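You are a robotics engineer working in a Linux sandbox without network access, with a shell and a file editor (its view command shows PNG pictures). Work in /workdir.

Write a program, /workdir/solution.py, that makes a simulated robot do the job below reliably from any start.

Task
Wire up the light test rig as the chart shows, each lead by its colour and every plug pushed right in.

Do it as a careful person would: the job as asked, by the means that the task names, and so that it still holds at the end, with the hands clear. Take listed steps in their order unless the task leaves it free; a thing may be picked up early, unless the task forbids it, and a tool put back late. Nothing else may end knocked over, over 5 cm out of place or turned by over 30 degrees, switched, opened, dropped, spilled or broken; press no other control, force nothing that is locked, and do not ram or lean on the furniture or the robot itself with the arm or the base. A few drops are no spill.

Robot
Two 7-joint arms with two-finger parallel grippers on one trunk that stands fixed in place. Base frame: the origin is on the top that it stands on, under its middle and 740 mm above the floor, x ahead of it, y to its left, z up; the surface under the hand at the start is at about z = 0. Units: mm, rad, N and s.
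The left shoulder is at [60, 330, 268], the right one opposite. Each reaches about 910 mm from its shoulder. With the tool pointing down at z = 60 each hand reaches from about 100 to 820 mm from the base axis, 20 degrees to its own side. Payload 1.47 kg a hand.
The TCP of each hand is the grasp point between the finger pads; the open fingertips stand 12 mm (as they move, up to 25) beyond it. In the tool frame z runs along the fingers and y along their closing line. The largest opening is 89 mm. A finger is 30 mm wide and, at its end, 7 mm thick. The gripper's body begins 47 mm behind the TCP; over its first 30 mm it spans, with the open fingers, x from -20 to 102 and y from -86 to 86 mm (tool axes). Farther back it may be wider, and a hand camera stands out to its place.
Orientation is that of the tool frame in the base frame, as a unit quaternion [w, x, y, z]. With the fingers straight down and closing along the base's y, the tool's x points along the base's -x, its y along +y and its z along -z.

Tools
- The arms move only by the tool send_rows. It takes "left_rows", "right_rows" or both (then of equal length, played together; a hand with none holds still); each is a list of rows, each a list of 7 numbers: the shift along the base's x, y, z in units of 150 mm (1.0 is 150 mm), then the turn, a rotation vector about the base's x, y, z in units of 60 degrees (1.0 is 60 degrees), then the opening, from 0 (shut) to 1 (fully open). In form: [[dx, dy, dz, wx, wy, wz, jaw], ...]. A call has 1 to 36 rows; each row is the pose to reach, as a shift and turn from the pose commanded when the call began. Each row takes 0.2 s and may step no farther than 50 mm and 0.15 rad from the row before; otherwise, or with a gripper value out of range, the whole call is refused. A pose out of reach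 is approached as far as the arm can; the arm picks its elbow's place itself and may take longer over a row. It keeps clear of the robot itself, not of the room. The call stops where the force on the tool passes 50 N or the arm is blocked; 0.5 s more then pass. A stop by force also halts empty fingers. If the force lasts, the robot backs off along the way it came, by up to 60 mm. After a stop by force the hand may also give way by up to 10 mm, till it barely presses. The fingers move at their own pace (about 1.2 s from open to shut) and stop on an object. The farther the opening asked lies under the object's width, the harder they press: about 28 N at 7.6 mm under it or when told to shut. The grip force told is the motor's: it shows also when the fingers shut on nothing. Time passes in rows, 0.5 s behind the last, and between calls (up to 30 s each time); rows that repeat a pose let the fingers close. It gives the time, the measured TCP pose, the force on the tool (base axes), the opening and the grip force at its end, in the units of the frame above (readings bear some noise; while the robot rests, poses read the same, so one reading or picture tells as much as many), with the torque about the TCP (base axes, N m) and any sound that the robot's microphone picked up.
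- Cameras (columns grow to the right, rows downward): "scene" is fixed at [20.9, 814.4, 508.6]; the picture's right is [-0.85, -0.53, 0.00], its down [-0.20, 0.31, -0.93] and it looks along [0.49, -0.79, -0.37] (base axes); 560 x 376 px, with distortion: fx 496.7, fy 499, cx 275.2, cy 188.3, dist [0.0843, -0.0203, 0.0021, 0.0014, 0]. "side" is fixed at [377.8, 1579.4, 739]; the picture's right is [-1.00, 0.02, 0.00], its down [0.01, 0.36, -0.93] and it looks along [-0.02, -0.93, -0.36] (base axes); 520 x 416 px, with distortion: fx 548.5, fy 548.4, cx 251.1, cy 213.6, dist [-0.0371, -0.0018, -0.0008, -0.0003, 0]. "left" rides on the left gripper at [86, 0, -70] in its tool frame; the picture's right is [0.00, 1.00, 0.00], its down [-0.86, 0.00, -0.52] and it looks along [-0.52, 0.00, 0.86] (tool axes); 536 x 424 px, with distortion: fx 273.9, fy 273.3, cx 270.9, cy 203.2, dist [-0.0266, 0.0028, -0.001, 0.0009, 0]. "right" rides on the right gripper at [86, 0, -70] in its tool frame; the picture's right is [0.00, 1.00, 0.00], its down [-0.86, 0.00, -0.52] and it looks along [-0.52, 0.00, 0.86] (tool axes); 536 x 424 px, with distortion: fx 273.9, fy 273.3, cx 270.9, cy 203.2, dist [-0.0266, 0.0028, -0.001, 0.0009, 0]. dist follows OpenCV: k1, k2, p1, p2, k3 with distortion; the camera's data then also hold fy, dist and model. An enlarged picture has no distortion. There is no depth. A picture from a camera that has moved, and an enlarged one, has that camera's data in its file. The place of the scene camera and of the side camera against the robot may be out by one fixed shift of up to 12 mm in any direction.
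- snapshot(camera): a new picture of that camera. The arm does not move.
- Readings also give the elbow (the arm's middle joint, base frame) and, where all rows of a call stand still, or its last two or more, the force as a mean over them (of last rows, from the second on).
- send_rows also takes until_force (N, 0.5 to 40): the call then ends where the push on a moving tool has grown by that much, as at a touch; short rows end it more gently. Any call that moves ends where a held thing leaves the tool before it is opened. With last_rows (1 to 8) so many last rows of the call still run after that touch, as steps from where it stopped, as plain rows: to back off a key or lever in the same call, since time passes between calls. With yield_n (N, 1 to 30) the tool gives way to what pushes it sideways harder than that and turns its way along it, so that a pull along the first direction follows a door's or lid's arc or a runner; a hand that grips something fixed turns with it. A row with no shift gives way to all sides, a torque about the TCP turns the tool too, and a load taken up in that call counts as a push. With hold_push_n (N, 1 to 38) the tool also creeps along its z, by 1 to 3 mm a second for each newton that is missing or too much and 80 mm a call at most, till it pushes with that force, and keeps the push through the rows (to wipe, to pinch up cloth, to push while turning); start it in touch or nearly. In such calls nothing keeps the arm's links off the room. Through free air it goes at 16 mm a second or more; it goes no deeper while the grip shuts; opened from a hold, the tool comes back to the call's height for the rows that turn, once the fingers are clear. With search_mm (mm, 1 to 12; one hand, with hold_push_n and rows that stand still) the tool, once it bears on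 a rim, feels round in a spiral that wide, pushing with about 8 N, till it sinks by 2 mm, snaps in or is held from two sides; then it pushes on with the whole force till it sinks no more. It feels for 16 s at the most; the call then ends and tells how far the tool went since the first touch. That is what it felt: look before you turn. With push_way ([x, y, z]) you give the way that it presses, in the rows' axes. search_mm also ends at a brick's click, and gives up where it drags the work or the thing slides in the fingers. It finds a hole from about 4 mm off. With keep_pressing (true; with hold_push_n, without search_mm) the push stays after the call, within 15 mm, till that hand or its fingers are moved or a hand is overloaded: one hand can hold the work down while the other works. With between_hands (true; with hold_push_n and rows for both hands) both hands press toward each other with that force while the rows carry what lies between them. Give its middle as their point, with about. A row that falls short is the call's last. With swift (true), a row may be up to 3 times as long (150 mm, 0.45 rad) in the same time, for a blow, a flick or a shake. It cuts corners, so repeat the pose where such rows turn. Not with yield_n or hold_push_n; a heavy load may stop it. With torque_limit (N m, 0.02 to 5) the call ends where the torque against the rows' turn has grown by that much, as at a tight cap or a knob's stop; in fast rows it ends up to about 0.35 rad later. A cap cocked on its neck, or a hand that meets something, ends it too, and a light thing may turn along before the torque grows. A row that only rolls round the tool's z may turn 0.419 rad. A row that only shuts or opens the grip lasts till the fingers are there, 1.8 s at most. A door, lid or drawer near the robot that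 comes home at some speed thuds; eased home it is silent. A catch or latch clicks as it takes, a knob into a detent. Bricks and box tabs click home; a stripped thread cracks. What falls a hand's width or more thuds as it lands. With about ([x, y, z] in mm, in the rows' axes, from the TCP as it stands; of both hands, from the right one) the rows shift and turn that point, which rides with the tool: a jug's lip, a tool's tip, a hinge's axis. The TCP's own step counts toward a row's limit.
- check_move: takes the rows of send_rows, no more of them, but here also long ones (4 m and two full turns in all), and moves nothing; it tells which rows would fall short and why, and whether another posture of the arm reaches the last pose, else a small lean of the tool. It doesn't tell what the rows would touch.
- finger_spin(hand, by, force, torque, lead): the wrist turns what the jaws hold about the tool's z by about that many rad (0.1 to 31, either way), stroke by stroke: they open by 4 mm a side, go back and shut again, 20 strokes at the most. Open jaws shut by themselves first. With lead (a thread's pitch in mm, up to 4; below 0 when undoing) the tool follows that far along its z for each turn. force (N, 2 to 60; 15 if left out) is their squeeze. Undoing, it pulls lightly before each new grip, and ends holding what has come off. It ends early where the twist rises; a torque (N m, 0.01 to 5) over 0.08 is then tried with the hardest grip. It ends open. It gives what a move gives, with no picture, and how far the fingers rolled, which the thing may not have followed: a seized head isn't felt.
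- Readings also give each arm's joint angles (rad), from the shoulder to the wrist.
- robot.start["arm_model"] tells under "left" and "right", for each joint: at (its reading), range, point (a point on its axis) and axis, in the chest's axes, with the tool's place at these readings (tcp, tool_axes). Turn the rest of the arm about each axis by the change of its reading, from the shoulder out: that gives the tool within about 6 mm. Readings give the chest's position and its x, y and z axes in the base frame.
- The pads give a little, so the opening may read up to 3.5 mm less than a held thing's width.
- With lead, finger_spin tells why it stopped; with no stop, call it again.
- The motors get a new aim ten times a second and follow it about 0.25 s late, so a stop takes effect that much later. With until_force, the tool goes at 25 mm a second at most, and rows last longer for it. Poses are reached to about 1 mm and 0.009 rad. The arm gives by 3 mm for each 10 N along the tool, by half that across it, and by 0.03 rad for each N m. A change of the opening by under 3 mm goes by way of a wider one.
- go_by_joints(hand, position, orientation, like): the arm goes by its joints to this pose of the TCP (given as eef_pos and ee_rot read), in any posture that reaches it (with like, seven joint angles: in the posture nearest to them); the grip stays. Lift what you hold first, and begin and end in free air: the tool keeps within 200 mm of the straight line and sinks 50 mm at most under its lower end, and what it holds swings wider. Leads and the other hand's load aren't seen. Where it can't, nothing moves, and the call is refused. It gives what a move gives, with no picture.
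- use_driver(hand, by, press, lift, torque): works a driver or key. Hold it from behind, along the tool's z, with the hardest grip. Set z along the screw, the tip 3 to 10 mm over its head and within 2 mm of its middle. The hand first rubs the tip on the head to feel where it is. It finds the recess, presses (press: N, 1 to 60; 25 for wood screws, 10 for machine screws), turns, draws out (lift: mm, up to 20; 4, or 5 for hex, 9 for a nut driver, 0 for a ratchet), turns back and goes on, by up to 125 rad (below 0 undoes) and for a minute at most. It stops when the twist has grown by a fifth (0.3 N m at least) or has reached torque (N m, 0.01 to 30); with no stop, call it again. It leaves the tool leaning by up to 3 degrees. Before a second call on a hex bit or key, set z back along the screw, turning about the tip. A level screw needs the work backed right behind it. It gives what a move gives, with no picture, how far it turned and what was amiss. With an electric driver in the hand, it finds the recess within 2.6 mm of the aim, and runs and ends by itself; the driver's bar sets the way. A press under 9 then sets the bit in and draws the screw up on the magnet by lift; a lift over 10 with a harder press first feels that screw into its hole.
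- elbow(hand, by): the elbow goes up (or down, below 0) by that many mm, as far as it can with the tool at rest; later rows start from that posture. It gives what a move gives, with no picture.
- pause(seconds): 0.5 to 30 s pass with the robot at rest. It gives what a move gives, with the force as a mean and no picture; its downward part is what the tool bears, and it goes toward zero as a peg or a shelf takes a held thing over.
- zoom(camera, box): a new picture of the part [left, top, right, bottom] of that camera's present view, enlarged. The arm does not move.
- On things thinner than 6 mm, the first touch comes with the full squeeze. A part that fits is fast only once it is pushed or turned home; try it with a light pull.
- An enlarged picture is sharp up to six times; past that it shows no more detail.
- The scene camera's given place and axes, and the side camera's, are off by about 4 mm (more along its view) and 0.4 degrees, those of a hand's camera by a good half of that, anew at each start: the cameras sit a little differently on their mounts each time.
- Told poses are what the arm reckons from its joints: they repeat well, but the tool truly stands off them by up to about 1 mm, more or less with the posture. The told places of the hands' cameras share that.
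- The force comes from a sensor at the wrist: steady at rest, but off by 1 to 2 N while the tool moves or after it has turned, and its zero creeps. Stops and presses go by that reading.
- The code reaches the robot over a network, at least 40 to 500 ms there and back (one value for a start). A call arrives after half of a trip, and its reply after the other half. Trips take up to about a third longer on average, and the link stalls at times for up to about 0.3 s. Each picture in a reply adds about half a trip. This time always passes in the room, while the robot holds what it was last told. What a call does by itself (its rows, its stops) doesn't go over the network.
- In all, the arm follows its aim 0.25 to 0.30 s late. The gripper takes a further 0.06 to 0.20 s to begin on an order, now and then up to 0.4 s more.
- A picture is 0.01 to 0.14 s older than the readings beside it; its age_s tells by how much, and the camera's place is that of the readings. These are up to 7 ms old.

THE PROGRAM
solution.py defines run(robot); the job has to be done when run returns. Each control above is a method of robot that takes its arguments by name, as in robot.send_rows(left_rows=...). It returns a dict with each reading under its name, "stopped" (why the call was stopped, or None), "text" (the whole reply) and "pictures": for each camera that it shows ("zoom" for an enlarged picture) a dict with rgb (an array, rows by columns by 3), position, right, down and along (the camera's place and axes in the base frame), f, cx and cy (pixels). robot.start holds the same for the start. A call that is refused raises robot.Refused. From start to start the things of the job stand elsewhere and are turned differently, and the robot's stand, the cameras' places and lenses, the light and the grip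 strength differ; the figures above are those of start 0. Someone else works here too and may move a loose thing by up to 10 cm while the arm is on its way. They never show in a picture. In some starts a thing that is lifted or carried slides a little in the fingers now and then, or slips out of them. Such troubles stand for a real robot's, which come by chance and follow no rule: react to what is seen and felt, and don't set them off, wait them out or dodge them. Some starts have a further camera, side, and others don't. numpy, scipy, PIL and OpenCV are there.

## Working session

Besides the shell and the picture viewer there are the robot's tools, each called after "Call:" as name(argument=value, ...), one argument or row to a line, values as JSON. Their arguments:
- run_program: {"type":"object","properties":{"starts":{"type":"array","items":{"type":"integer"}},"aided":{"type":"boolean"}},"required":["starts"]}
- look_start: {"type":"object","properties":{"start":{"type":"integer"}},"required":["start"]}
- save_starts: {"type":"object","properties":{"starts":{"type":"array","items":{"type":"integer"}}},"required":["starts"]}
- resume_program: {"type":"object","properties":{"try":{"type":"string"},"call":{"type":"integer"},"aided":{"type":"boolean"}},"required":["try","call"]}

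Start 0 reads:
clock: 0.0
left_eef_pos: [369.5, 129.7, 353.8]
left_ee_rot: [0.0, 0.0, 1.0, 0.0]
left_force: [0.0, 0.0, 0.0]
left_ft_torque: [0.0, 0.0, 0.0]
left_gripper_width: 88.8
left_grasp_force: 0.1
left_joint angles: [1.065, -0.403, -0.386, 2.042, -0.15, 1.477, -2.421]
left_elbow: [43.0, 401.0, 557.1]
right_eef_pos: [351.8, -173.0, 354.6]
right_ee_rot: [0.0, 0.0, 1.0, 0.0]
right_force: [0.0, 0.0, 0.0]
right_ft_torque: [0.0, 0.0, 0.0]
right_gripper_width: 88.8
right_grasp_force: 0.1
right_joint angles: [1.096, -0.559, -0.433, 2.135, -0.225, 1.525, -2.409]
right_elbow: [26.8, -442.2, 541.9]
chest position: [-0.0, -0.1, 268.0]
chest axes: [[1.0, 0.0, 0.0], [0.0, 1.0, 0.0], [0.0, 0.0, 1.0]]
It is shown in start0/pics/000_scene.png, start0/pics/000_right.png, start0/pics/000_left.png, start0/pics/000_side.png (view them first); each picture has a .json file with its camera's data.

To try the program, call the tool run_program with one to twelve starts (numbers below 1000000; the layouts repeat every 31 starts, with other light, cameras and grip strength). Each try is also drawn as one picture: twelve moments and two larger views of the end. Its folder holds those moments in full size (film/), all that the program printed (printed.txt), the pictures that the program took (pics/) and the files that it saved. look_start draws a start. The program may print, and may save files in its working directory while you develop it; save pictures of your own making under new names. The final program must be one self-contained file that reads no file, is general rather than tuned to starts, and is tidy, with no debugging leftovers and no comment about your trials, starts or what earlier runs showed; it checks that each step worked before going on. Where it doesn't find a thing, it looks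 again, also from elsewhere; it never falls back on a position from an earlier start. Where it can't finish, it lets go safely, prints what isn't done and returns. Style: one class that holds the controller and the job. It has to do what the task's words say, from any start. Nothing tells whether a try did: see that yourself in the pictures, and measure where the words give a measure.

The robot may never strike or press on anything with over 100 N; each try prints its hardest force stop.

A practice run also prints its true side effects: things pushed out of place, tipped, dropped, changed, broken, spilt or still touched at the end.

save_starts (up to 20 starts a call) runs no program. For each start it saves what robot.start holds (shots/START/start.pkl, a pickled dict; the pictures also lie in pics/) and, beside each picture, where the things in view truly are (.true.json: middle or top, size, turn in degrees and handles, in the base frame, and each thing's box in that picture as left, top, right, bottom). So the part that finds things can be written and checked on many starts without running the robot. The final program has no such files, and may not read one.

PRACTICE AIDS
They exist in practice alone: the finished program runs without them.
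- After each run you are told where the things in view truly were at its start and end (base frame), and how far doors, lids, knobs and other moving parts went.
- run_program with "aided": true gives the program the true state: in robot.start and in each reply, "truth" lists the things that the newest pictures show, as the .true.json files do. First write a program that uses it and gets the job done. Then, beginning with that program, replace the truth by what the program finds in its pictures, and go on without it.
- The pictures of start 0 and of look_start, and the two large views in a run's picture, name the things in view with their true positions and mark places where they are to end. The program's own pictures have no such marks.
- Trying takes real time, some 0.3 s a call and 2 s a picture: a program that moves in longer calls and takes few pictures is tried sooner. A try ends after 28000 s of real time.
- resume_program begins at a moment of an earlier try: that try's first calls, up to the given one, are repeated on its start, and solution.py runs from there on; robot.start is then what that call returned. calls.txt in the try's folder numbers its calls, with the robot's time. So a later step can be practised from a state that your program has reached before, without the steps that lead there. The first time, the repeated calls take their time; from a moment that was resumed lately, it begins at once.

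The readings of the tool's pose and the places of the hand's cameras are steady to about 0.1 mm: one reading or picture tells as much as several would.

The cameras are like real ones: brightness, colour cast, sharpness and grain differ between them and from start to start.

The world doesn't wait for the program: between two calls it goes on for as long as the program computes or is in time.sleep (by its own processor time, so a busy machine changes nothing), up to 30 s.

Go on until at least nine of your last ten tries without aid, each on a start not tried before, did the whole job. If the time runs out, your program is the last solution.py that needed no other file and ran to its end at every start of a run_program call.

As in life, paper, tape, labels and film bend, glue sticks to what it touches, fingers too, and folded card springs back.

```bash
cd /workdir; ls -laR . | head -50; cat start0/pics/*.json; nproc; free -g
```

```text
.:
total 16
drwxr-xr-x  4 agent agent 4096 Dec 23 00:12 .
drwxr-xr-x 22 root  root  4096 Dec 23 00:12 ..
drwxr-xr-x  2 agent agent 4096 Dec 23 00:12 pics
drwxr-xr-x  3 agent agent 4096 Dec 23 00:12 start0

./pics:
total 8
drwxr-xr-x 2 agent agent 4096 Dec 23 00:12 .
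drwxr-xr-x 4 agent agent 4096 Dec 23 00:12 ..

./start0:
total 12
drwxr-xr-x 3 agent agent 4096 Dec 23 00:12 .
drwxr-xr-x 4 agent agent 4096 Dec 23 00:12 ..
drwxr-xr-x 2 agent agent 4096 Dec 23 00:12 pics

./start0/pics:
total 1248
drwxr-xr-x 2 agent agent   4096 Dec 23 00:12 .
drwxr-xr-x 3 agent agent   4096 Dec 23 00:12 ..
-rw-r--r-- 1 agent agent    270 Jan  1  1970 000_left.json
-rw-r--r-- 1 agent agent 309008 Jan  1  1970 000_left.png
-rw-r--r-- 1 agent agent    272 Jan  1  1970 000_right.json
-rw-r--r-- 1 agent agent 279825 Jan  1  1970 000_right.png
-rw-r--r-- 1 agent agent    271 Jan  1  1970 000_scene.json
-rw-r--r-- 1 agent agent 312418 Jan  1  1970 000_scene.png
-rw-r--r-- 1 agent agent    277 Jan  1  1970 000_side.json
-rw-r--r-- 1 agent agent 340719 Jan  1  1970 000_side.png
{"position": [282.0, 129.5, 423.5], "right": [0.0003, 1.0, 0.0004], "down": [0.8559, -0.0005, 0.5171], "along": [0.5171, 0.0002, -0.8559], "f": 273.9, "cx": 270.9, "cy": 203.2, "fy": 273.3, "dist": [-0.0266, 0.0028, -0.001, 0.0009, 0], "model": "radial", "age_s": 0.117}{"position": [265.0, -172.3, 425.0], "right": [0.0002, 1.0, -0.0005], "down": [0.8558, 0.0001, 0.5173], "along": [0.5173, -0.0005, -0.8558], "f": 273.9, "cx": 270.9, "cy": 203.2, "fy": 273.3, "dist": [-0.0266, 0.0028, -0.001, 0.0009, 0], "model": "radial", "age_s": 0.135}{"position": [20.9, 814.4, 508.6], "right": [-0.8466, -0.5323, 0.0], "down": [-0.1962, 0.312, -0.9296], "along": [0.4948, -0.787, -0.3686], "f": 496.7, "cx": 275.2, "cy": 188.3, "fy": 499.0, "dist": [0.0843, -0.0203, 0.0021, 0.0014, 0], "model": "radial", "age_s": 0.121}{"position": [377.8, 1579.4, 739.0], "right": [-0.9998, 0.0189, 0.0], "down": [0.0068, 0.3584, -0.9335], "along": [-0.0177, -0.9334, -0.3585], "f": 548.5, "cx": 251.1, "cy": 213.6, "fy": 548.4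, "dist": [-0.0371, -0.0018, -0.0008, -0.0003, 0], "model": "radial", "age_s": 0.102}2
               total        used        free      shared  buff/cache   available
Mem:               3           0           3           0           0           3
Swap:              0           0           0
```

View /workdir/start0/pics/000_scene.png

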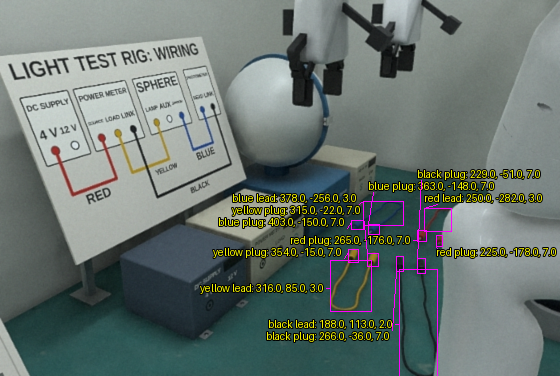

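View /workdir/start0/pics/000_right.png

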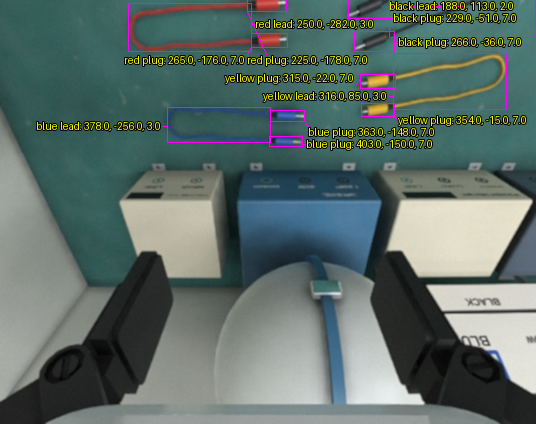

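View /workdir/start0/pics/000_left.png

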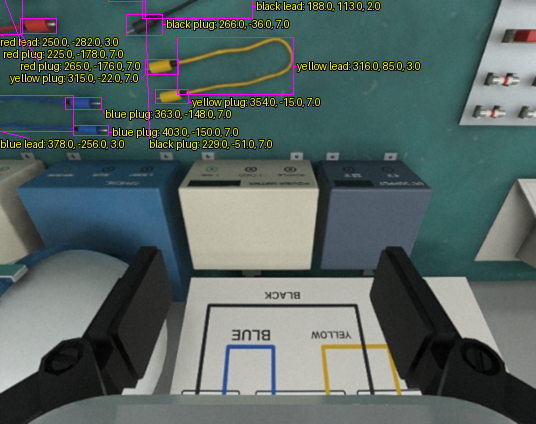

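View /workdir/start0/pics/000_side.png

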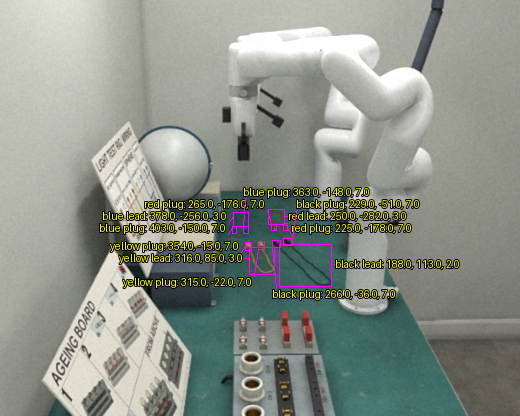

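Call:
save_starts(
  starts=[0,1,2,3,4,5,6,7,8,9,10,11,12,13,14,15],
)

```text
shots/0: start.pkl, pics/000_scene.true.json, pics/000_right.true.json, pics/000_left.true.json, pics/000_side.true.json
shots/1: start.pkl, pics/000_scene.true.json, pics/000_right.true.json, pics/000_left.true.json, pics/000_side.true.json
shots/2: start.pkl, pics/000_scene.true.json, pics/000_right.true.json, pics/000_left.true.json, pics/000_side.true.json
shots/3: start.pkl, pics/000_scene.true.json, pics/000_right.true.json, pics/000_left.true.json, pics/000_side.true.json
shots/4: start.pkl, pics/000_scene.true.json, pics/000_right.true.json, pics/000_left.true.json, pics/000_side.true.json
shots/5: start.pkl, pics/000_scene.true.json, pics/000_right.true.json, pics/000_left.true.json, pics/000_side.true.json
shots/6: start.pkl, pics/000_scene.true.json, pics/000_right.true.json, pics/000_left.true.json, pics/000_side.true.json
shots/7: start.pkl, pics/000_scene.true.json, pics/000_right.true.json, pics/000_left.true.json, pics/000_side.true.json
shots/8: start.pkl, pics/000_scene.true.json, pics/000_right.true.json, pics/000_left.true.json, pics/000_side.true.json
shots/9: start.pkl, pics/000_scene.true.json, pics/000_right.true.json, pics/000_left.true.json, pics/000_side.true.json
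shots/10: start.pkl, pics/000_scene.true.json, pics/000_right.true.json, pics/000_left.true.json, pics/000_side.true.json
shots/11: start.pkl, pics/000_scene.true.json, pics/000_right.true.json, pics/000_left.true.json, pics/000_side.true.json
shots/12: start.pkl, pics/000_scene.true.json, pics/000_right.true.json, pics/000_left.true.json, pics/000_side.true.json
shots/13: start.pkl, pics/000_scene.true.json, pics/000_right.true.json, pics/000_left.true.json, pics/000_side.true.json
shots/14: start.pkl, pics/000_scene.true.json, pics/000_right.true.json, pics/000_left.true.json, pics/000_side.true.json
shots/15: start.pkl, pics/000_scene.true.json, pics/000_right.true.json, pics/000_left.true.json, pics/000_side.true.json
```

```bash
cd /workdir; ls -R shots | head -40; cat shots/0/pics/*scene*.true.json; python3 -c "
import pickle
d=pickle.load(open('shots/0/start.pkl','rb'))
for k,v in d.items():
    if k!='pictures': print(k,v)
for k,v in d['pictures'].items(): print(k,{a:(b if a!='rgb' else b.shape) for a,b in v.items()})
"; python3 -V; pip list 2>/dev/null; fc-list | head
```

```text
shots:
0
1
10
11
12
13
14
15
2
3
4
5
6
7
8
9

shots/0:
pics
start.pkl

shots/0/pics:
000_left.json
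000_left.png
000_left.true.json
000_right.json
000_right.png
000_right.true.json
000_scene.json
000_scene.png
000_scene.true.json
000_side.json
000_side.png
000_side.true.json

shots/1:
pics
start.pkl

{"time_s": 0.0, "things": [{"name": "red lead", "centre": [250.0, -282.0, 3.0], "corners": [[226.0, -199.0, 7.0], [242.0, -355.0, 2.0], [267.0, -355.0, 2.0], [266.0, -197.0, 7.0]], "top_z": 7.0, "box": [424, 208, 451, 231]}, {"name": "red plug", "centre": [225.0, -178.0, 7.0], "size": [14.0, 14.0, 48.0], "yaw": 2.0, "tilt": 90, "foot_top_z": [0.0, 14.0], "box": [436, 235, 442, 246]}, {"name": "red plug", "centre": [265.0, -176.0, 7.0], "size": [14.0, 14.0, 48.0], "yaw": 3.0, "tilt": 90, "foot_top_z": [0.0, 14.0], "box": [417, 230, 426, 241]}, {"name": "yellow lead", "centre": [316.0, 85.0, 3.0], "corners": [[285.0, 146.0, 2.0], [311.0, -1.0, 7.0], [350.0, 7.0, 7.0], [314.0, 157.0, 2.0]], "top_z": 7.0, "box": [330, 260, 371, 311]}, {"name": "yellow plug", "centre": [315.0, -22.0, 7.0], "size": [14.0, 14.0, 48.0], "yaw": 10.0, "tilt": 90, "foot_top_z": [0.0, 14.0], "box": [367, 253, 378, 266]}, {"name": "yellow plug", "centre": [354.0, -15.0, 7.0], "size": [14.0, 14.0, 48.0], "yaw": -160.0, "tilt": 90, "foot_top_z": [0.0, 14.0], "box": [348, 249, 358, 262]}, {"name": "blue lead", "centre": [378.0, -256.0, 3.0], "corners": [[359.0, -325.0, 2.0], [391.0, -328.0, 2.0], [402.0, -174.0, 7.0], [362.0, -172.0, 7.0]], "top_z": 7.0, "box": [363, 201, 403, 225]}, {"name": "blue plug", "centre": [363.0, -148.0, 7.0], "size": [14.0, 14.0, 52.0], "yaw": 179.0, "tilt": 90, "foot_top_z": [0.0, 14.0], "box": [368, 224, 379, 234]}, {"name": "blue plug", "centre": [403.0, -150.0, 7.0], "size": [14.0, 14.0, 52.0], "yaw": -3.0, "tilt": 90, "foot_top_z": [0.0, 14.0], "box": [351, 220, 363, 229]},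 {"name": "black lead", "centre": [188.0, 113.0, 2.0], "corners": [[130.0, 227.0, 2.0], [220.0, -28.0, 7.0], [257.0, -14.0, 7.0], [159.0, 234.0, 2.0]], "top_z": 7.0, "box": [399, 269, 437, 378]}, {"name": "black plug", "centre": [229.0, -51.0, 7.0], "size": [14.0, 14.0, 52.0], "yaw": 21.0, "tilt": 90, "foot_top_z": [0.0, 14.0], "box": [417, 258, 425, 273]}, {"name": "black plug", "centre": [266.0, -36.0, 7.0], "size": [14.0, 14.0, 52.0], "yaw": 21.0, "tilt": 90, "foot_top_z": [0.0, 14.0], "box": [396, 256, 403, 271]}]}stopped None
text clock: 0.0
left_eef_pos: [369.5, 129.7, 353.8]
left_ee_rot: [0.0, 0.0, 1.0, 0.0]
left_force: [0.0, 0.0, 0.0]
left_ft_torque: [0.0, 0.0, 0.0]
left_gripper_width: 88.8
left_grasp_force: 0.1
left_joint angles: [1.065, -0.403, -0.386, 2.042, -0.15, 1.477, -2.421]
left_elbow: [43.0, 401.0, 557.1]
right_eef_pos: [351.8, -173.0, 354.6]
right_ee_rot: [0.0, 0.0, 1.0, 0.0]
right_force: [0.0, 0.0, 0.0]
right_ft_torque: [0.0, 0.0, 0.0]
right_gripper_width: 88.8
right_grasp_force: 0.1
right_joint angles: [1.096, -0.559, -0.433, 2.135, -0.225, 1.525, -2.409]
right_elbow: [26.8, -442.2, 541.9]
chest position: [-0.0, -0.1, 268.0]
chest axes: [[1.0, 0.0, 0.0], [0.0, 1.0, 0.0], [0.0, 0.0, 1.0]]
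clock 0.0
left_eef_pos [369.5, 129.7, 353.8]
left_ee_rot [0.0, 0.0, 1.0, 0.0]
left_force [0.0, 0.0, 0.0]
left_ft_torque [0.0, 0.0, 0.0]
left_gripper_width 88.8
left_grasp_force 0.1
left_joint angles [1.065, -0.403, -0.386, 2.042, -0.15, 1.477, -2.421]
left_elbow [43.0, 401.0, 557.1]
right_eef_pos [351.8, -173.0, 354.6]
right_ee_rot [0.0, 0.0, 1.0, 0.0]
right_force [0.0, 0.0, 0.0]
right_ft_torque [0.0, 0.0, 0.0]
right_gripper_width 88.8
right_grasp_force 0.1
right_joint angles [1.096, -0.559, -0.433, 2.135, -0.225, 1.525, -2.409]
right_elbow [26.8, -442.2, 541.9]
chest position [-0.0, -0.1, 268.0]
chest axes [[1.0, 0.0, 0.0], [0.0, 1.0, 0.0], [0.0, 0.0, 1.0]]
arm_model {'left': {'at': [1.065, -0.403, -0.38659, 2.04238, -0.1494, 1.47655, -2.4206], 'range': [[-3.05433, 3.05433], [-2.02458, 2.05949], [-3.05433, 3.05433], [-0.05236, 3.15905], [-3.05433, 3.05433], [-1.65806, 3.10669], [-3.05433, 3.05433]], 'point': [[60.0, 330.0, 0.0], [60.0, 330.0, 0.0], [4.3, 430.5, 269.6], [43.3, 401.0, 288.6], [312.5, 179.8, 332.6], [312.5, 179.8, 332.6], [369.6, 129.7, 235.6]], 'axis': [[0.0, 0.0, -1.0], [0.8748, 0.4845, 0.0], [0.19, -0.3431, -0.9199], [0.6422, 0.7521, -0.1478], [-0.7479, 0.6571, 0.0944], [0.6601, 0.7512, 0.0003], [0.0, -0.0004, 1.0]], 'slides': [False, False, False, False, False, False, False], 'tcp': [369.6, 129.7, 85.8], 'tool_axes': [[-1.0, -0.0001, 0.0], [-0.0001, 1.0, 0.0004], [0.0, 0.0004, -1.0]]}, 'right': {'at': [1.09607, -0.55851, -0.43232, 2.13384, -0.22462, 1.52524, -2.40838], 'range': [[-3.05433, 3.05433], [-2.02458, 2.05949], [-3.05433, 3.05433], [-0.05236, 3.15905], [-3.05433, 3.05433], [-1.65806, 3.10669], [-3.05433, 3.05433]], 'point': [[60.0, -330.0, 0.0], [60.0, -330.0, 0.0], [-11.0, -468.1, 248.5], [27.1, -442.2, 273.8], [295.3, -223.6, 333.6], [295.3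, -223.6, 333.6], [351.8, -172.8, 236.6]], 'axis': [[0.0, 0.0, 1.0], [-0.8894, 0.4571, 0.0], [-0.2422, -0.4713, 0.8481], [-0.6452, 0.731, 0.222], [0.742, 0.6688, -0.0457], [-0.6695, 0.7428, -0.0005], [0.0002, -0.0005, -1.0]], 'slides': [False, False, False, False, False, False, False], 'tcp': [351.8, -172.9, 86.8], 'tool_axes': [[-1.0, -0.0003, -0.0002], [-0.0003, 1.0, -0.0005], [0.0002, -0.0005, -1.0]]}}
scene {'position': array([ 20.9, 814.4, 508.6]), 'right': array([-0.8466, -0.5323,  0.    ]), 'down': array([-0.1962,  0.312 , -0.9296]), 'along': array([ 0.4948, -0.787 , -0.3686]), 'f': 496.7, 'cx': 275.2, 'cy': 188.3, 'fy': 499.0, 'dist': array([ 0.0843, -0.0203,  0.0021,  0.0014,  0.    ]), 'model': 'radial', 'age_s': 0.121, 'rgb': (376, 560, 3)}
right {'position': array([ 265. , -172.3,  425. ]), 'right': array([ 2.e-04,  1.e+00, -5.e-04]), 'down': array([8.558e-01, 1.000e-04, 5.173e-01]), 'along': array([ 5.173e-01, -5.000e-04, -8.558e-01]), 'f': 273.9, 'cx': 270.9, 'cy': 203.2, 'fy': 273.3, 'dist': array([-0.0266,  0.0028, -0.001 ,  0.0009,  0.    ]), 'model': 'radial', 'age_s': 0.135, 'rgb': (424, 536, 3)}
left {'position': array([282. , 129.5, 423.5]), 'right': array([3.e-04, 1.e+00, 4.e-04]), 'down': array([ 8.559e-01, -5.000e-04,  5.171e-01]), 'along': array([ 5.171e-01,  2.000e-04, -8.559e-01]), 'f': 273.9, 'cx': 270.9, 'cy': 203.2, 'fy': 273.3, 'dist': array([-0.0266,  0.0028, -0.001 ,  0.0009,  0.    ]), 'model': 'radial', 'age_s': 0.117, 'rgb': (424, 536, 3)}
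side {'position': array([ 377.8, 1579.4,  739. ]), 'right': array([-0.9998,  0.0189,  0.    ]), 'down': array([ 0.0068,  0.3584, -0.9335]), 'along': array([-0.0177, -0.9334, -0.3585]), 'f': 548.5, 'cx': 251.1, 'cy': 213.6, 'fy': 548.4, 'dist': array([-0.0371, -0.0018, -0.0008, -0.0003,  0.    ]), 'model': 'radial', 'age_s': 0.102, 'rgb': (416, 520, 3)}
Python 3.13.15bash: fc-list: command not found
```

View /workdir/tmp/a.png

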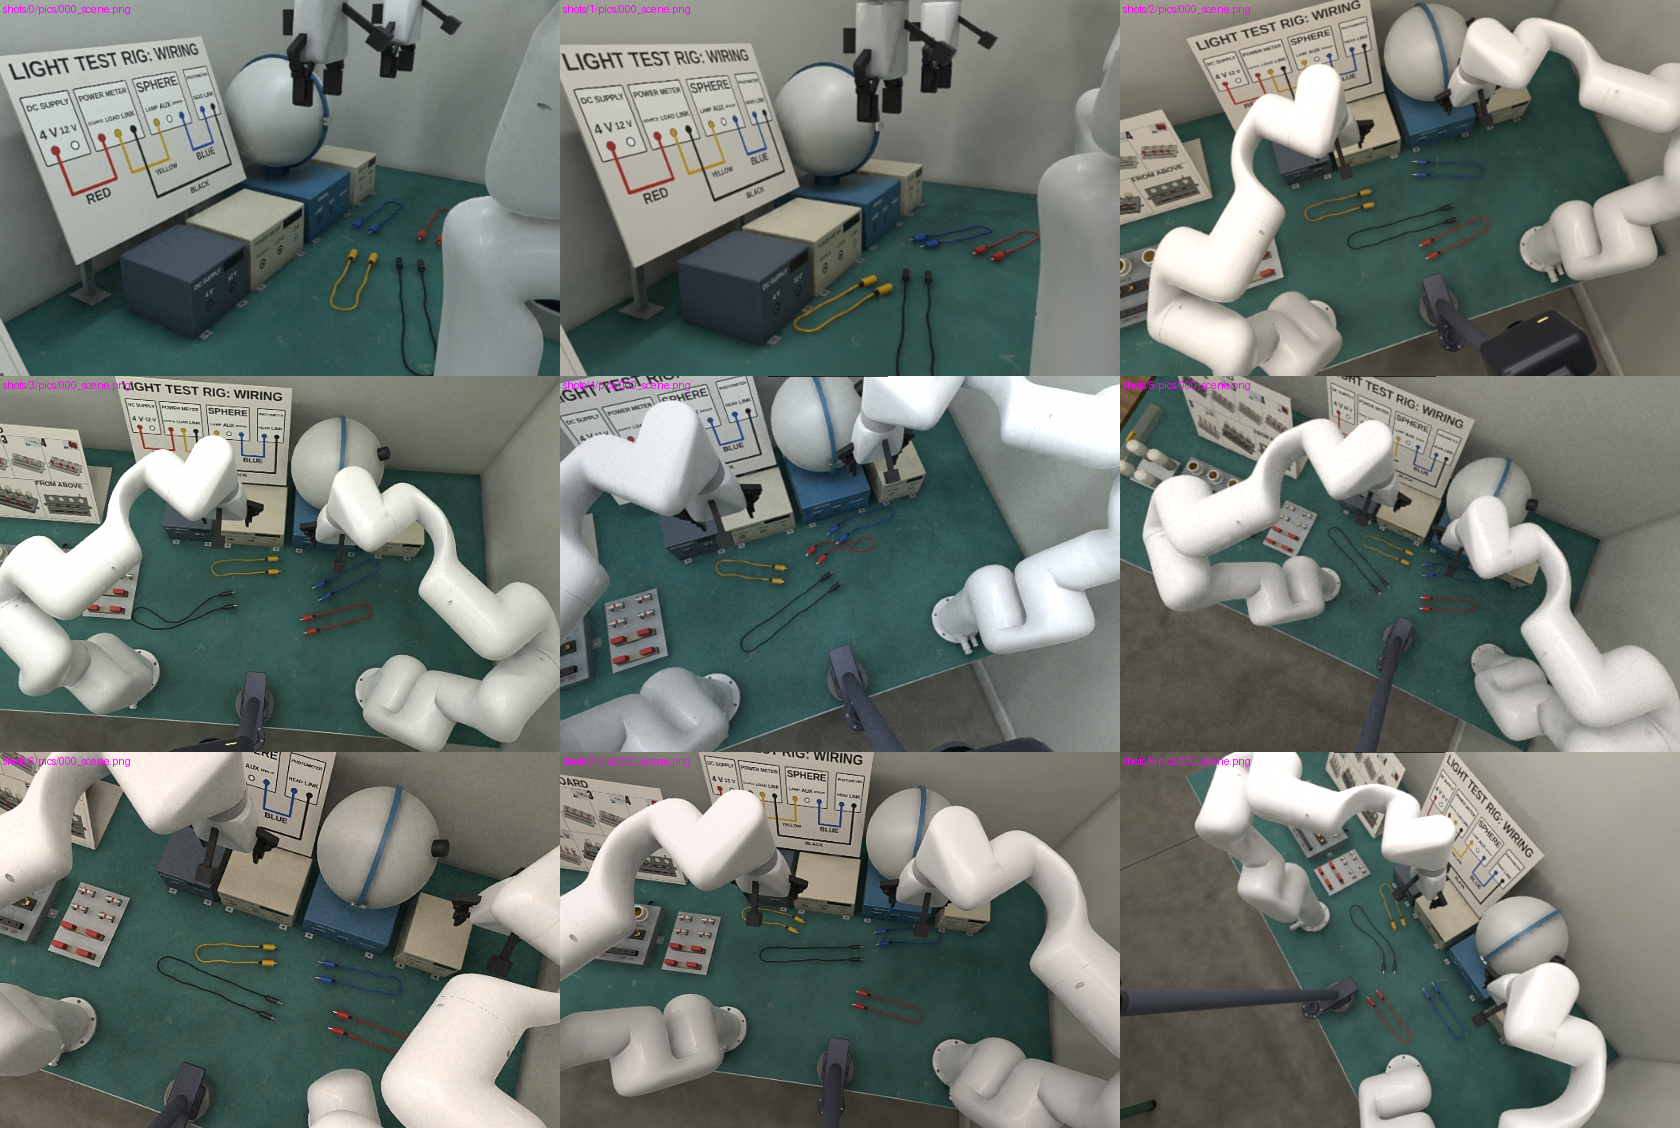

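View /workdir/tmp/b.png

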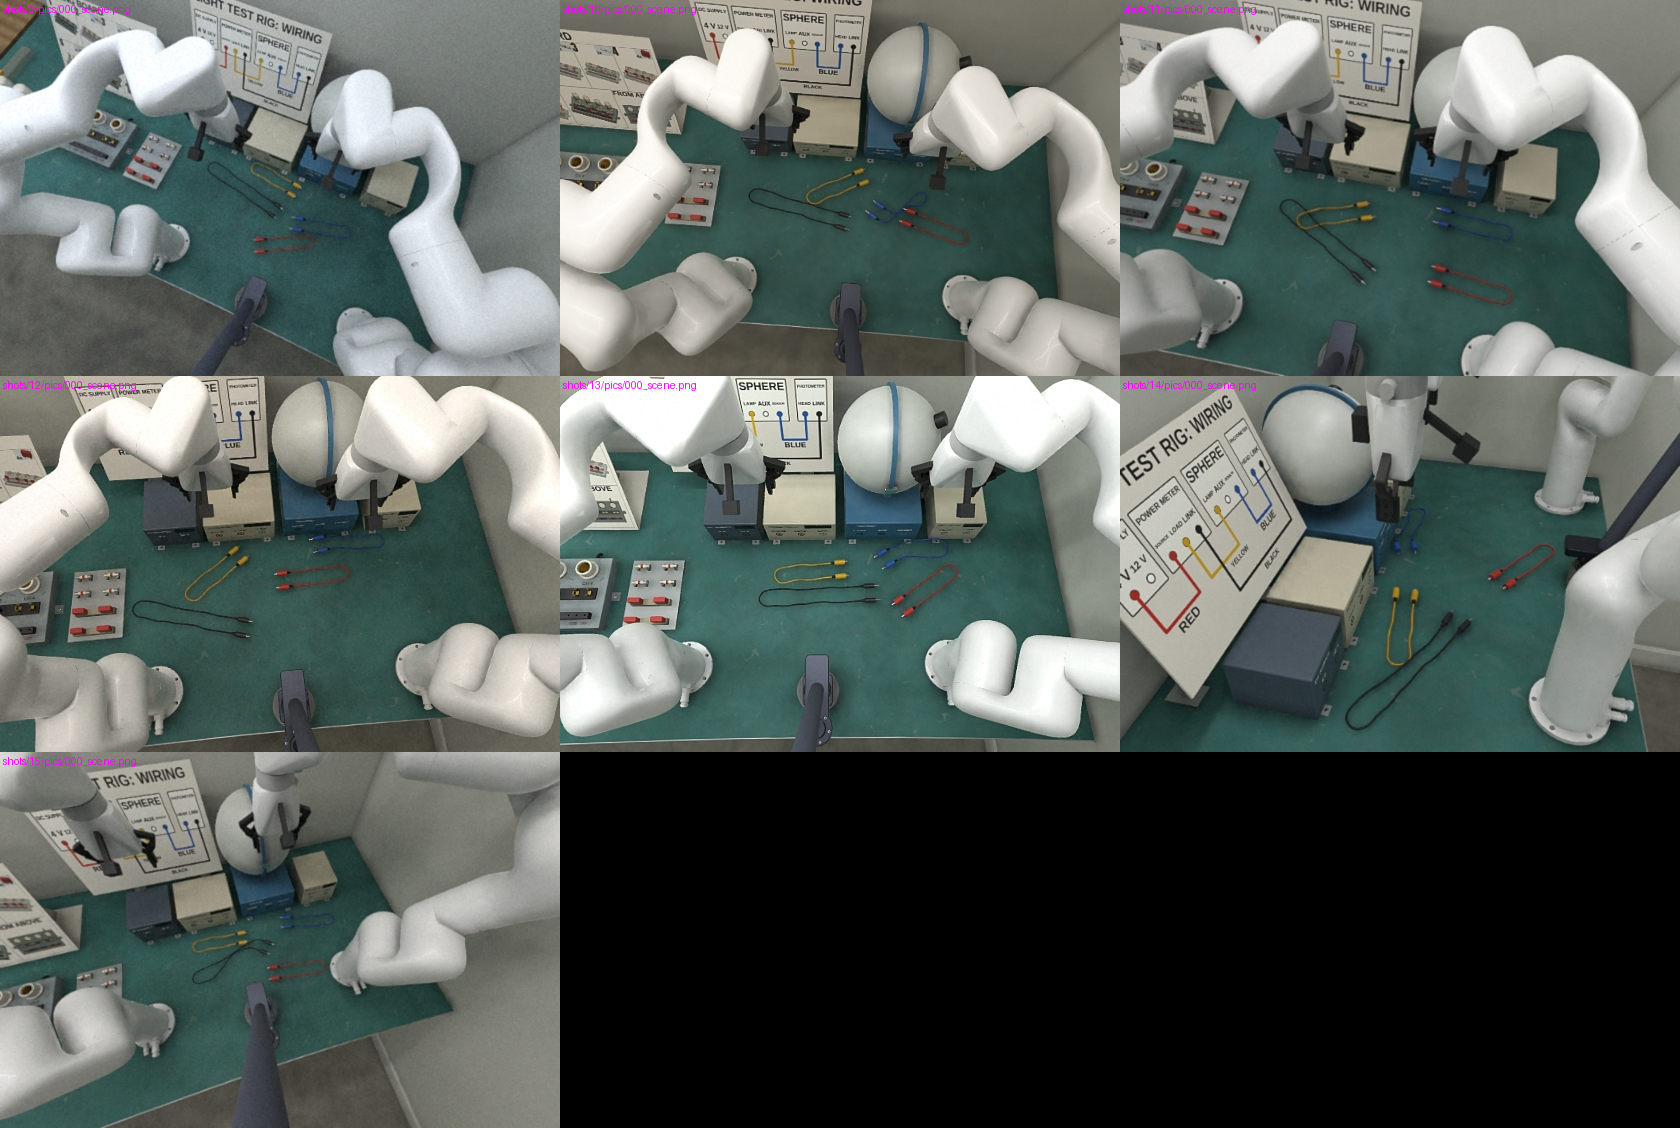

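```bash
cd /workdir; cat > tmp/t.py <<'E'
import json,glob,pickle
for s in range(16):
    th={}
    for f in glob.glob(f'shots/{s}/pics/*.true.json'):
        for t in json.load(open(f))['things']:
            th[(t['name'],tuple(t['centre']))]=t
    d=pickle.load(open(f'shots/{s}/start.pkl','rb'))
    print(s,d['left_eef_pos'],d['left_ee_rot'],d['right_eef_pos'],d['chest position'],list(d['pictures']), d['pictures']['left']['f'], d['pictures']['left']['rgb'].shape, d['pictures']['left']['position']-d['left_eef_pos'], d['pictures']['left']['along'],d['arm_model']['left']['point'][0])
    print('   ',' | '.join(f"{k[0][:-5]} {[int(c) for c in k[1]]} {t.get('yaw')} {t.get('tilt')}" for k,t in sorted(th.items()) if 'lead' not in k[0]))
E
python3 tmp/t.py; python3 tmp/mont.py tmp/a.png 4 0.9 shots/{1,2,3,4,5,6}/pics/000_{right,left}.png
```

```text
0 [369.5, 129.7, 353.8] [0.0, 0.0, 1.0, 0.0] [351.8, -173.0, 354.6] [-0.0, -0.1, 268.0] ['scene', 'right', 'left', 'side'] 273.9 (424, 536, 3) [-87.5  -0.2  69.7] [ 5.171e-01  2.000e-04 -8.559e-01] [60.0, 330.0, 0.0]
    black [229, -51, 7] 21.0 90 | black [266, -36, 7] 21.0 90 | blue [363, -148, 7] 179.0 90 | blue [403, -150, 7] -3.0 90 | red [225, -178, 7] 2.0 90 | red [265, -176, 7] 3.0 90 | yellow [315, -22, 7] 10.0 90 | yellow [354, -15, 7] -160.0 90
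1 [364.4, 142.5, 317.3] [0.0, 0.0, 1.0, 0.0] [362.9, -147.2, 331.4] [0.1, -0.0, 268.1] ['scene', 'right', 'left', 'side'] 273.9 (424, 536, 3) [-86.9  -0.1  70.1] [ 0.5177  0.0024 -0.8556] [60.0, 330.0, 0.0]
    black [306, 42, 7] 17.0 90 | black [344, 54, 7] 17.0 90 | blue [345, -99, 7] 147.0 90 | blue [378, -122, 7] -35.0 90 | cartridge [328, 454, 19] -90.0 7 | cartridge [373, 454, 19] -90.0 7 | red link [225, 458, 26] -90.0 0 | red link [275, 458, 26] -90.0 0 | red [210, -102, 7] -22.0 90 | red [248, -116, 7] -21.0 90 | yellow [359, 126, 7] -25.0 90 | yellow [395, 109, 7] -24.0 90
2 [368.1, 134.4, 371.4] [0.0, 0.0, 1.0, 0.001] [418.8, -196.4, 290.9] [-0.4, 0.2, 268.0] ['scene', 'right', 'left', 'side'] 273.9 (424, 536, 3) [-84.9   0.5  70.4] [ 5.170e-01  7.000e-04 -8.559e-01] [60.0, 330.0, 0.0]
    black [212, -117, 7] -2.0 90 | black [252, -119, 7] -2.0 90 | blue [369, -78, 7] 162.0 90 | blue [406, -92, 7] -20.0 90 | cartridge [328, 404, 19] -90.0 7 | cartridge [373, 404, 19] -90.0 7 | red link [275, 408, 26] -90.0 0 | red [134, -34, 7] -172.0 90 | red [174, -28, 7] 8.0 90 | yellow [327, 94, 7] -4.0 90 | yellow [367, 92, 7] -174.0 90
3 [381.8, 87.6, 359.2] [0.0, 0.0, 1.0, 0.0] [354.9, -165.3, 332.9] [-0.0, 0.0, 267.9] ['scene', 'right', 'left', 'side'] 273.9 (424, 536, 3) [-86.9  -0.1  70. ] [ 0.5167  0.0013 -0.8562] [60.0, 330.0, 0.0]
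    black [261, 96, 7] 15.0 90 | black [300, 106, 7] 15.0 90 | blue [312, -178, 7] -147.0 90 | blue [347, -158, 7] 31.0 90 | red [208, -141, 7] 18.0 90 | red [246, -128, 7] 19.0 90 | yellow [376, -20, 7] 7.0 90 | yellow [415, -15, 7] -163.0 90
4 [362.5, 147.3, 336.9] [0.0, 0.0, 1.0, 0.0] [420.9, -193.6, 288.2] [0.1, -0.1, 268.0] ['scene', 'right', 'left', 'side'] 273.9 (424, 536, 3) [-85.7   1.5  70. ] [ 0.5172  0.0015 -0.8559] [60.0, 330.0, 0.0]
    black [246, -49, 7] 20.0 90 | black [283, -36, 7] 20.0 90 | blue [378, -113, 7] -156.0 90 | blue [414, -96, 7] 24.0 90 | cartridge [328, 454, 19] -90.0 7 | cartridge [373, 454, 19] -90.0 7 | red link [275, 458, 26] -90.0 0 | red [336, -36, 7] -149.0 90 | red [370, -16, 7] 31.0 90 | yellow [312, 102, 7] -27.0 90 | yellow [347, 84, 7] 163.0 90
5 [334.2, 204.2, 352.3] [0.0, 0.0, 1.0, 0.0] [318.3, -38.1, 295.5] [-0.0, 0.0, 268.0] ['scene', 'right', 'left', 'side'] 273.9 (424, 536, 3) [-86.6  -0.6  70. ] [ 0.5174 -0.001  -0.8557] [60.0, 330.0, 0.0]
    black [124, 139, 7] -25.0 90 | black [160, 123, 7] -25.0 90 | blue [255, -14, 7] -153.0 90 | blue [291, 4, 7] 27.0 90 | red [137, -53, 7] 20.0 90 | red [175, -39, 7] 21.0 90 | yellow [263, 89, 7] 0.0 90 | yellow [303, 89, 7] -170.0 90
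6 [461.8, 29.9, 369.5] [0.0, -0.001, 1.0, 0.0] [478.3, -434.0, 330.2] [-0.2, -0.0, 268.0] ['scene', 'right', 'left', 'side'] 273.9 (424, 536, 3) [-84.6  -1.4  70.2] [ 5.171e-01  7.000e-04 -8.559e-01] [60.0, 330.0, 0.0]
    black [227, -106, 7] -4.0 90 | black [266, -109, 7] -4.0 90 | blue [355, -213, 7] -172.0 90 | blue [395, -208, 7] 6.0 90 | red [248, -277, 7] -1.0 90 | red [288, -278, 7] 0.0 90 | yellow [349, -67, 7] 16.0 90 | yellow [387, -56, 7] -154.0 90
7 [342.2, 190.3, 360.3] [0.0, -0.001, 1.0, 0.0] [371.1, -124.7, 343.9] [0.1, -0.0, 268.0] ['scene', 'right', 'left', 'side'] 273.9 (424, 536, 3) [-86.8  -0.1  70. ] [ 0.5177 -0.0019 -0.8556] [60.0, 330.0, 0.0]
    black [315, -22, 7] 9.0 90 | black [354, -16, 7] 8.0 90 | blue [378, -100, 7] -163.0 90 | blue [416, -88, 7] 17.0 90 | cartridge [328, 454, 19] -90.0 7 | cartridge [373, 454, 19] -90.0 7 | red link [225, 458, 26] -90.0 0 | red link [275, 458, 26] -90.0 0 | red [175, -48, 7] -8.0 90 | red [215, -54, 7] -8.0 90 | yellow [382, 190, 7] -20.0 90 | yellow [420, 176, 7] -10.0 90
8 [383.3, 80.4, 295.4] [0.0, -0.001, 1.0, 0.0] [369.1, -279.3, 310.4] [-0.0, 0.0, 268.0] ['scene', 'right', 'left', 'side'] 273.9 (424, 536, 3) [-84.2   0.1  69.8] [ 5.165e-01  3.000e-04 -8.563e-01] [60.0, 330.0, 0.0]
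    black [187, 11, 7] -33.0 90 | black [221, -10, 7] -33.0 90 | blue [268, -151, 7] -178.0 90 | blue [308, -151, 7] 0.0 90 | cartridge [278, 404, 19] -90.0 7 | cartridge [323, 404, 19] -90.0 7 | red link [225, 408, 26] -90.0 0 | red [85, -71, 7] 6.0 90 | red [125, -66, 7] 7.0 90 | yellow [305, 133, 7] -14.0 90 | yellow [344, 123, 7] 176.0 90
9 [333.1, 206.1, 380.9] [0.0, -0.001, 1.0, 0.0] [385.0, -72.7, 380.8] [-0.0, 0.0, 267.8] ['scene', 'right', 'left', 'side'] 273.9 (424, 536, 3) [-84.7   0.7  70. ] [ 5.165e-01  7.000e-04 -8.564e-01] [60.0, 330.0, 0.0]
    black [283, 57, 7] -12.0 90 | black [322, 49, 7] -13.0 90 | blue [271, -44, 7] -165.0 90 | blue [309, -34, 7] 13.0 90 | red [154, 39, 7] -151.0 90 | red [189, 58, 7] 29.0 90 | yellow [380, 22, 7] -9.0 90 | yellow [419, 16, 7] -179.0 90
10 [411.7, 211.6, 321.3] [-0.001, -0.002, 1.0, 0.0] [367.0, -135.9, 333.8] [0.0, 0.1, 267.9] ['scene', 'right', 'left', 'side'] 273.9 (424, 536, 3) [-85.1   1.1  70.1] [ 0.5162  0.0015 -0.8565] [60.0, 330.0, 0.0]
    black [231, 35, 7] -12.0 90 | black [270, 27, 7] -12.0 90 | blue [275, -56, 7] 148.0 90 | blue [309, -77, 7] -31.0 90 | cartridge [328, 454, 19] -90.0 7 | cartridge [373, 454, 19] -90.0 7 | red link [225, 458, 26] -90.0 0 | red link [275, 458, 26] -90.0 0 | red [259, -160, 7] -18.0 90 | red [297, -172, 7] -17.0 90 | yellow [374, -24, 7] 27.0 90 | yellow [410, -6, 7] 24.0 90
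11 [378.8, 97.4, 318.2] [0.001, 0.002, 1.0, 0.002] [352.3, -171.9, 383.6] [-0.1, 0.1, 268.0] ['scene', 'right', 'left', 'side'] 273.9 (424, 536, 3) [-84.4  -0.5  70. ] [ 5.192e-01  8.000e-04 -8.546e-01] [60.0, 330.0, 0.0]
    black [190, 11, 7] -30.0 90 | black [227, -9, 7] -29.0 90 | blue [374, -176, 7] 178.0 90 | blue [414, -179, 7] -4.0 90 | cartridge [329, 404, 19] -90.0 7 | cartridge [374, 404, 19] -90.0 7 | red link [225, 408, 26] -90.0 0 | red link [275, 408, 26] -90.0 0 | red [214, -185, 7] -6.0 90 | red [254, -189, 7] -5.0 90 | yellow [350, 26, 7] -161.0 90 | yellow [386, 47, 7] -159.0 90
12 [440.0, 144.3, 297.2] [0.001, -0.001, 1.0, -0.001] [363.0, -146.8, 351.3] [-0.1, -0.0, 268.0] ['scene', 'right', 'left', 'side'] 273.9 (424, 536, 3) [-84.4   0.8  69.9] [ 5.180e-01  2.000e-04 -8.554e-01] [60.0, 330.0, 0.0]
    black [182, 117, 7] -16.0 90 | black [220, 106, 7] -16.0 90 | blue [400, -123, 7] -172.0 90 | blue [440, -118, 7] 8.0 90 | cartridge [328, 454, 19] -90.0 7 | cartridge [373, 454, 19] -90.0 7 | red link [275, 458, 26] -90.0 0 | red [302, -7, 7] 2.0 90 | red [342, -5, 7] 3.0 90 | yellow [388, 102, 7] 37.0 90 | yellow [420, 126, 7] -133.0 90
13 [368.7, 131.9, 359.2] [0.0, -0.001, 1.0, -0.002] [374.5, -271.7, 332.1] [0.0, 0.0, 267.8] ['scene', 'right', 'left', 'side'] 273.9 (424, 536, 3) [-86.2  -1.   70. ] [ 0.5163 -0.003  -0.8565] [60.0, 330.0, 0.0]
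    black [227, -137, 7] 2.0 90 | black [267, -136, 7] 2.0 90 | blue [328, -192, 7] -149.0 90 | blue [362, -171, 7] -148.0 90 | cartridge [278, 404, 19] -90.0 7 | cartridge [323, 404, 19] -90.0 7 | red [195, -235, 7] 35.0 90 | red [228, -212, 7] 36.0 90 | yellow [295, -57, 7] 5.0 90 | yellow [335, -54, 7] -165.0 90
14 [365.0, 284.0, 343.8] [0.0, 0.001, 1.0, 0.0] [387.8, -54.9, 336.4] [-0.1, -0.0, 268.1] ['scene', 'right', 'left', 'side'] 273.9 (424, 536, 3) [-84.2   0.4  70.1] [ 5.169e-01  1.000e-04 -8.561e-01] [60.0, 330.0, 0.0]
    black [247, 188, 7] -27.0 90 | black [283, 176, 7] 162.0 90 | blue [397, -37, 7] -159.0 90 | blue [434, -23, 7] 21.0 90 | cartridge [328, 554, 19] -90.0 7 | cartridge [373, 554, 19] -90.0 7 | red link [225, 558, 26] -90.0 0 | red link [275, 558, 26] -90.0 0 | red [168, 44, 7] -35.0 90 | red [201, 21, 7] -34.0 90 | yellow [360, 131, 7] 6.0 90 | yellow [400, 133, 7] -179.0 90
15 [408.6, 217.4, 303.9] [-0.001, 0.0, 1.0, 0.0] [362.2, -148.6, 331.1] [0.1, -0.0, 268.1] ['scene', 'right', 'left', 'side'] 273.9 (424, 536, 3) [-84.5   0.4  70. ] [ 5.162e-01 -2.000e-04 -8.565e-01] [60.0, 330.0, 0.0]
    black [197, -60, 7] -39.0 90 | black [229, -85, 7] -38.0 90 | blue [273, -172, 7] 171.0 90 | blue [313, -179, 7] -11.0 90 | cartridge [228, 454, 19] -90.0 7 | cartridge [273, 454, 19] -90.0 7 | cartridge [273, 526, 19] -90.0 7 | red [93, -73, 7] -8.0 90 | red [133, -77, 7] -7.0 90 | yellow [255, 7, 7] -5.0 90 | yellow [295, 4, 7] 177.0 90
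```

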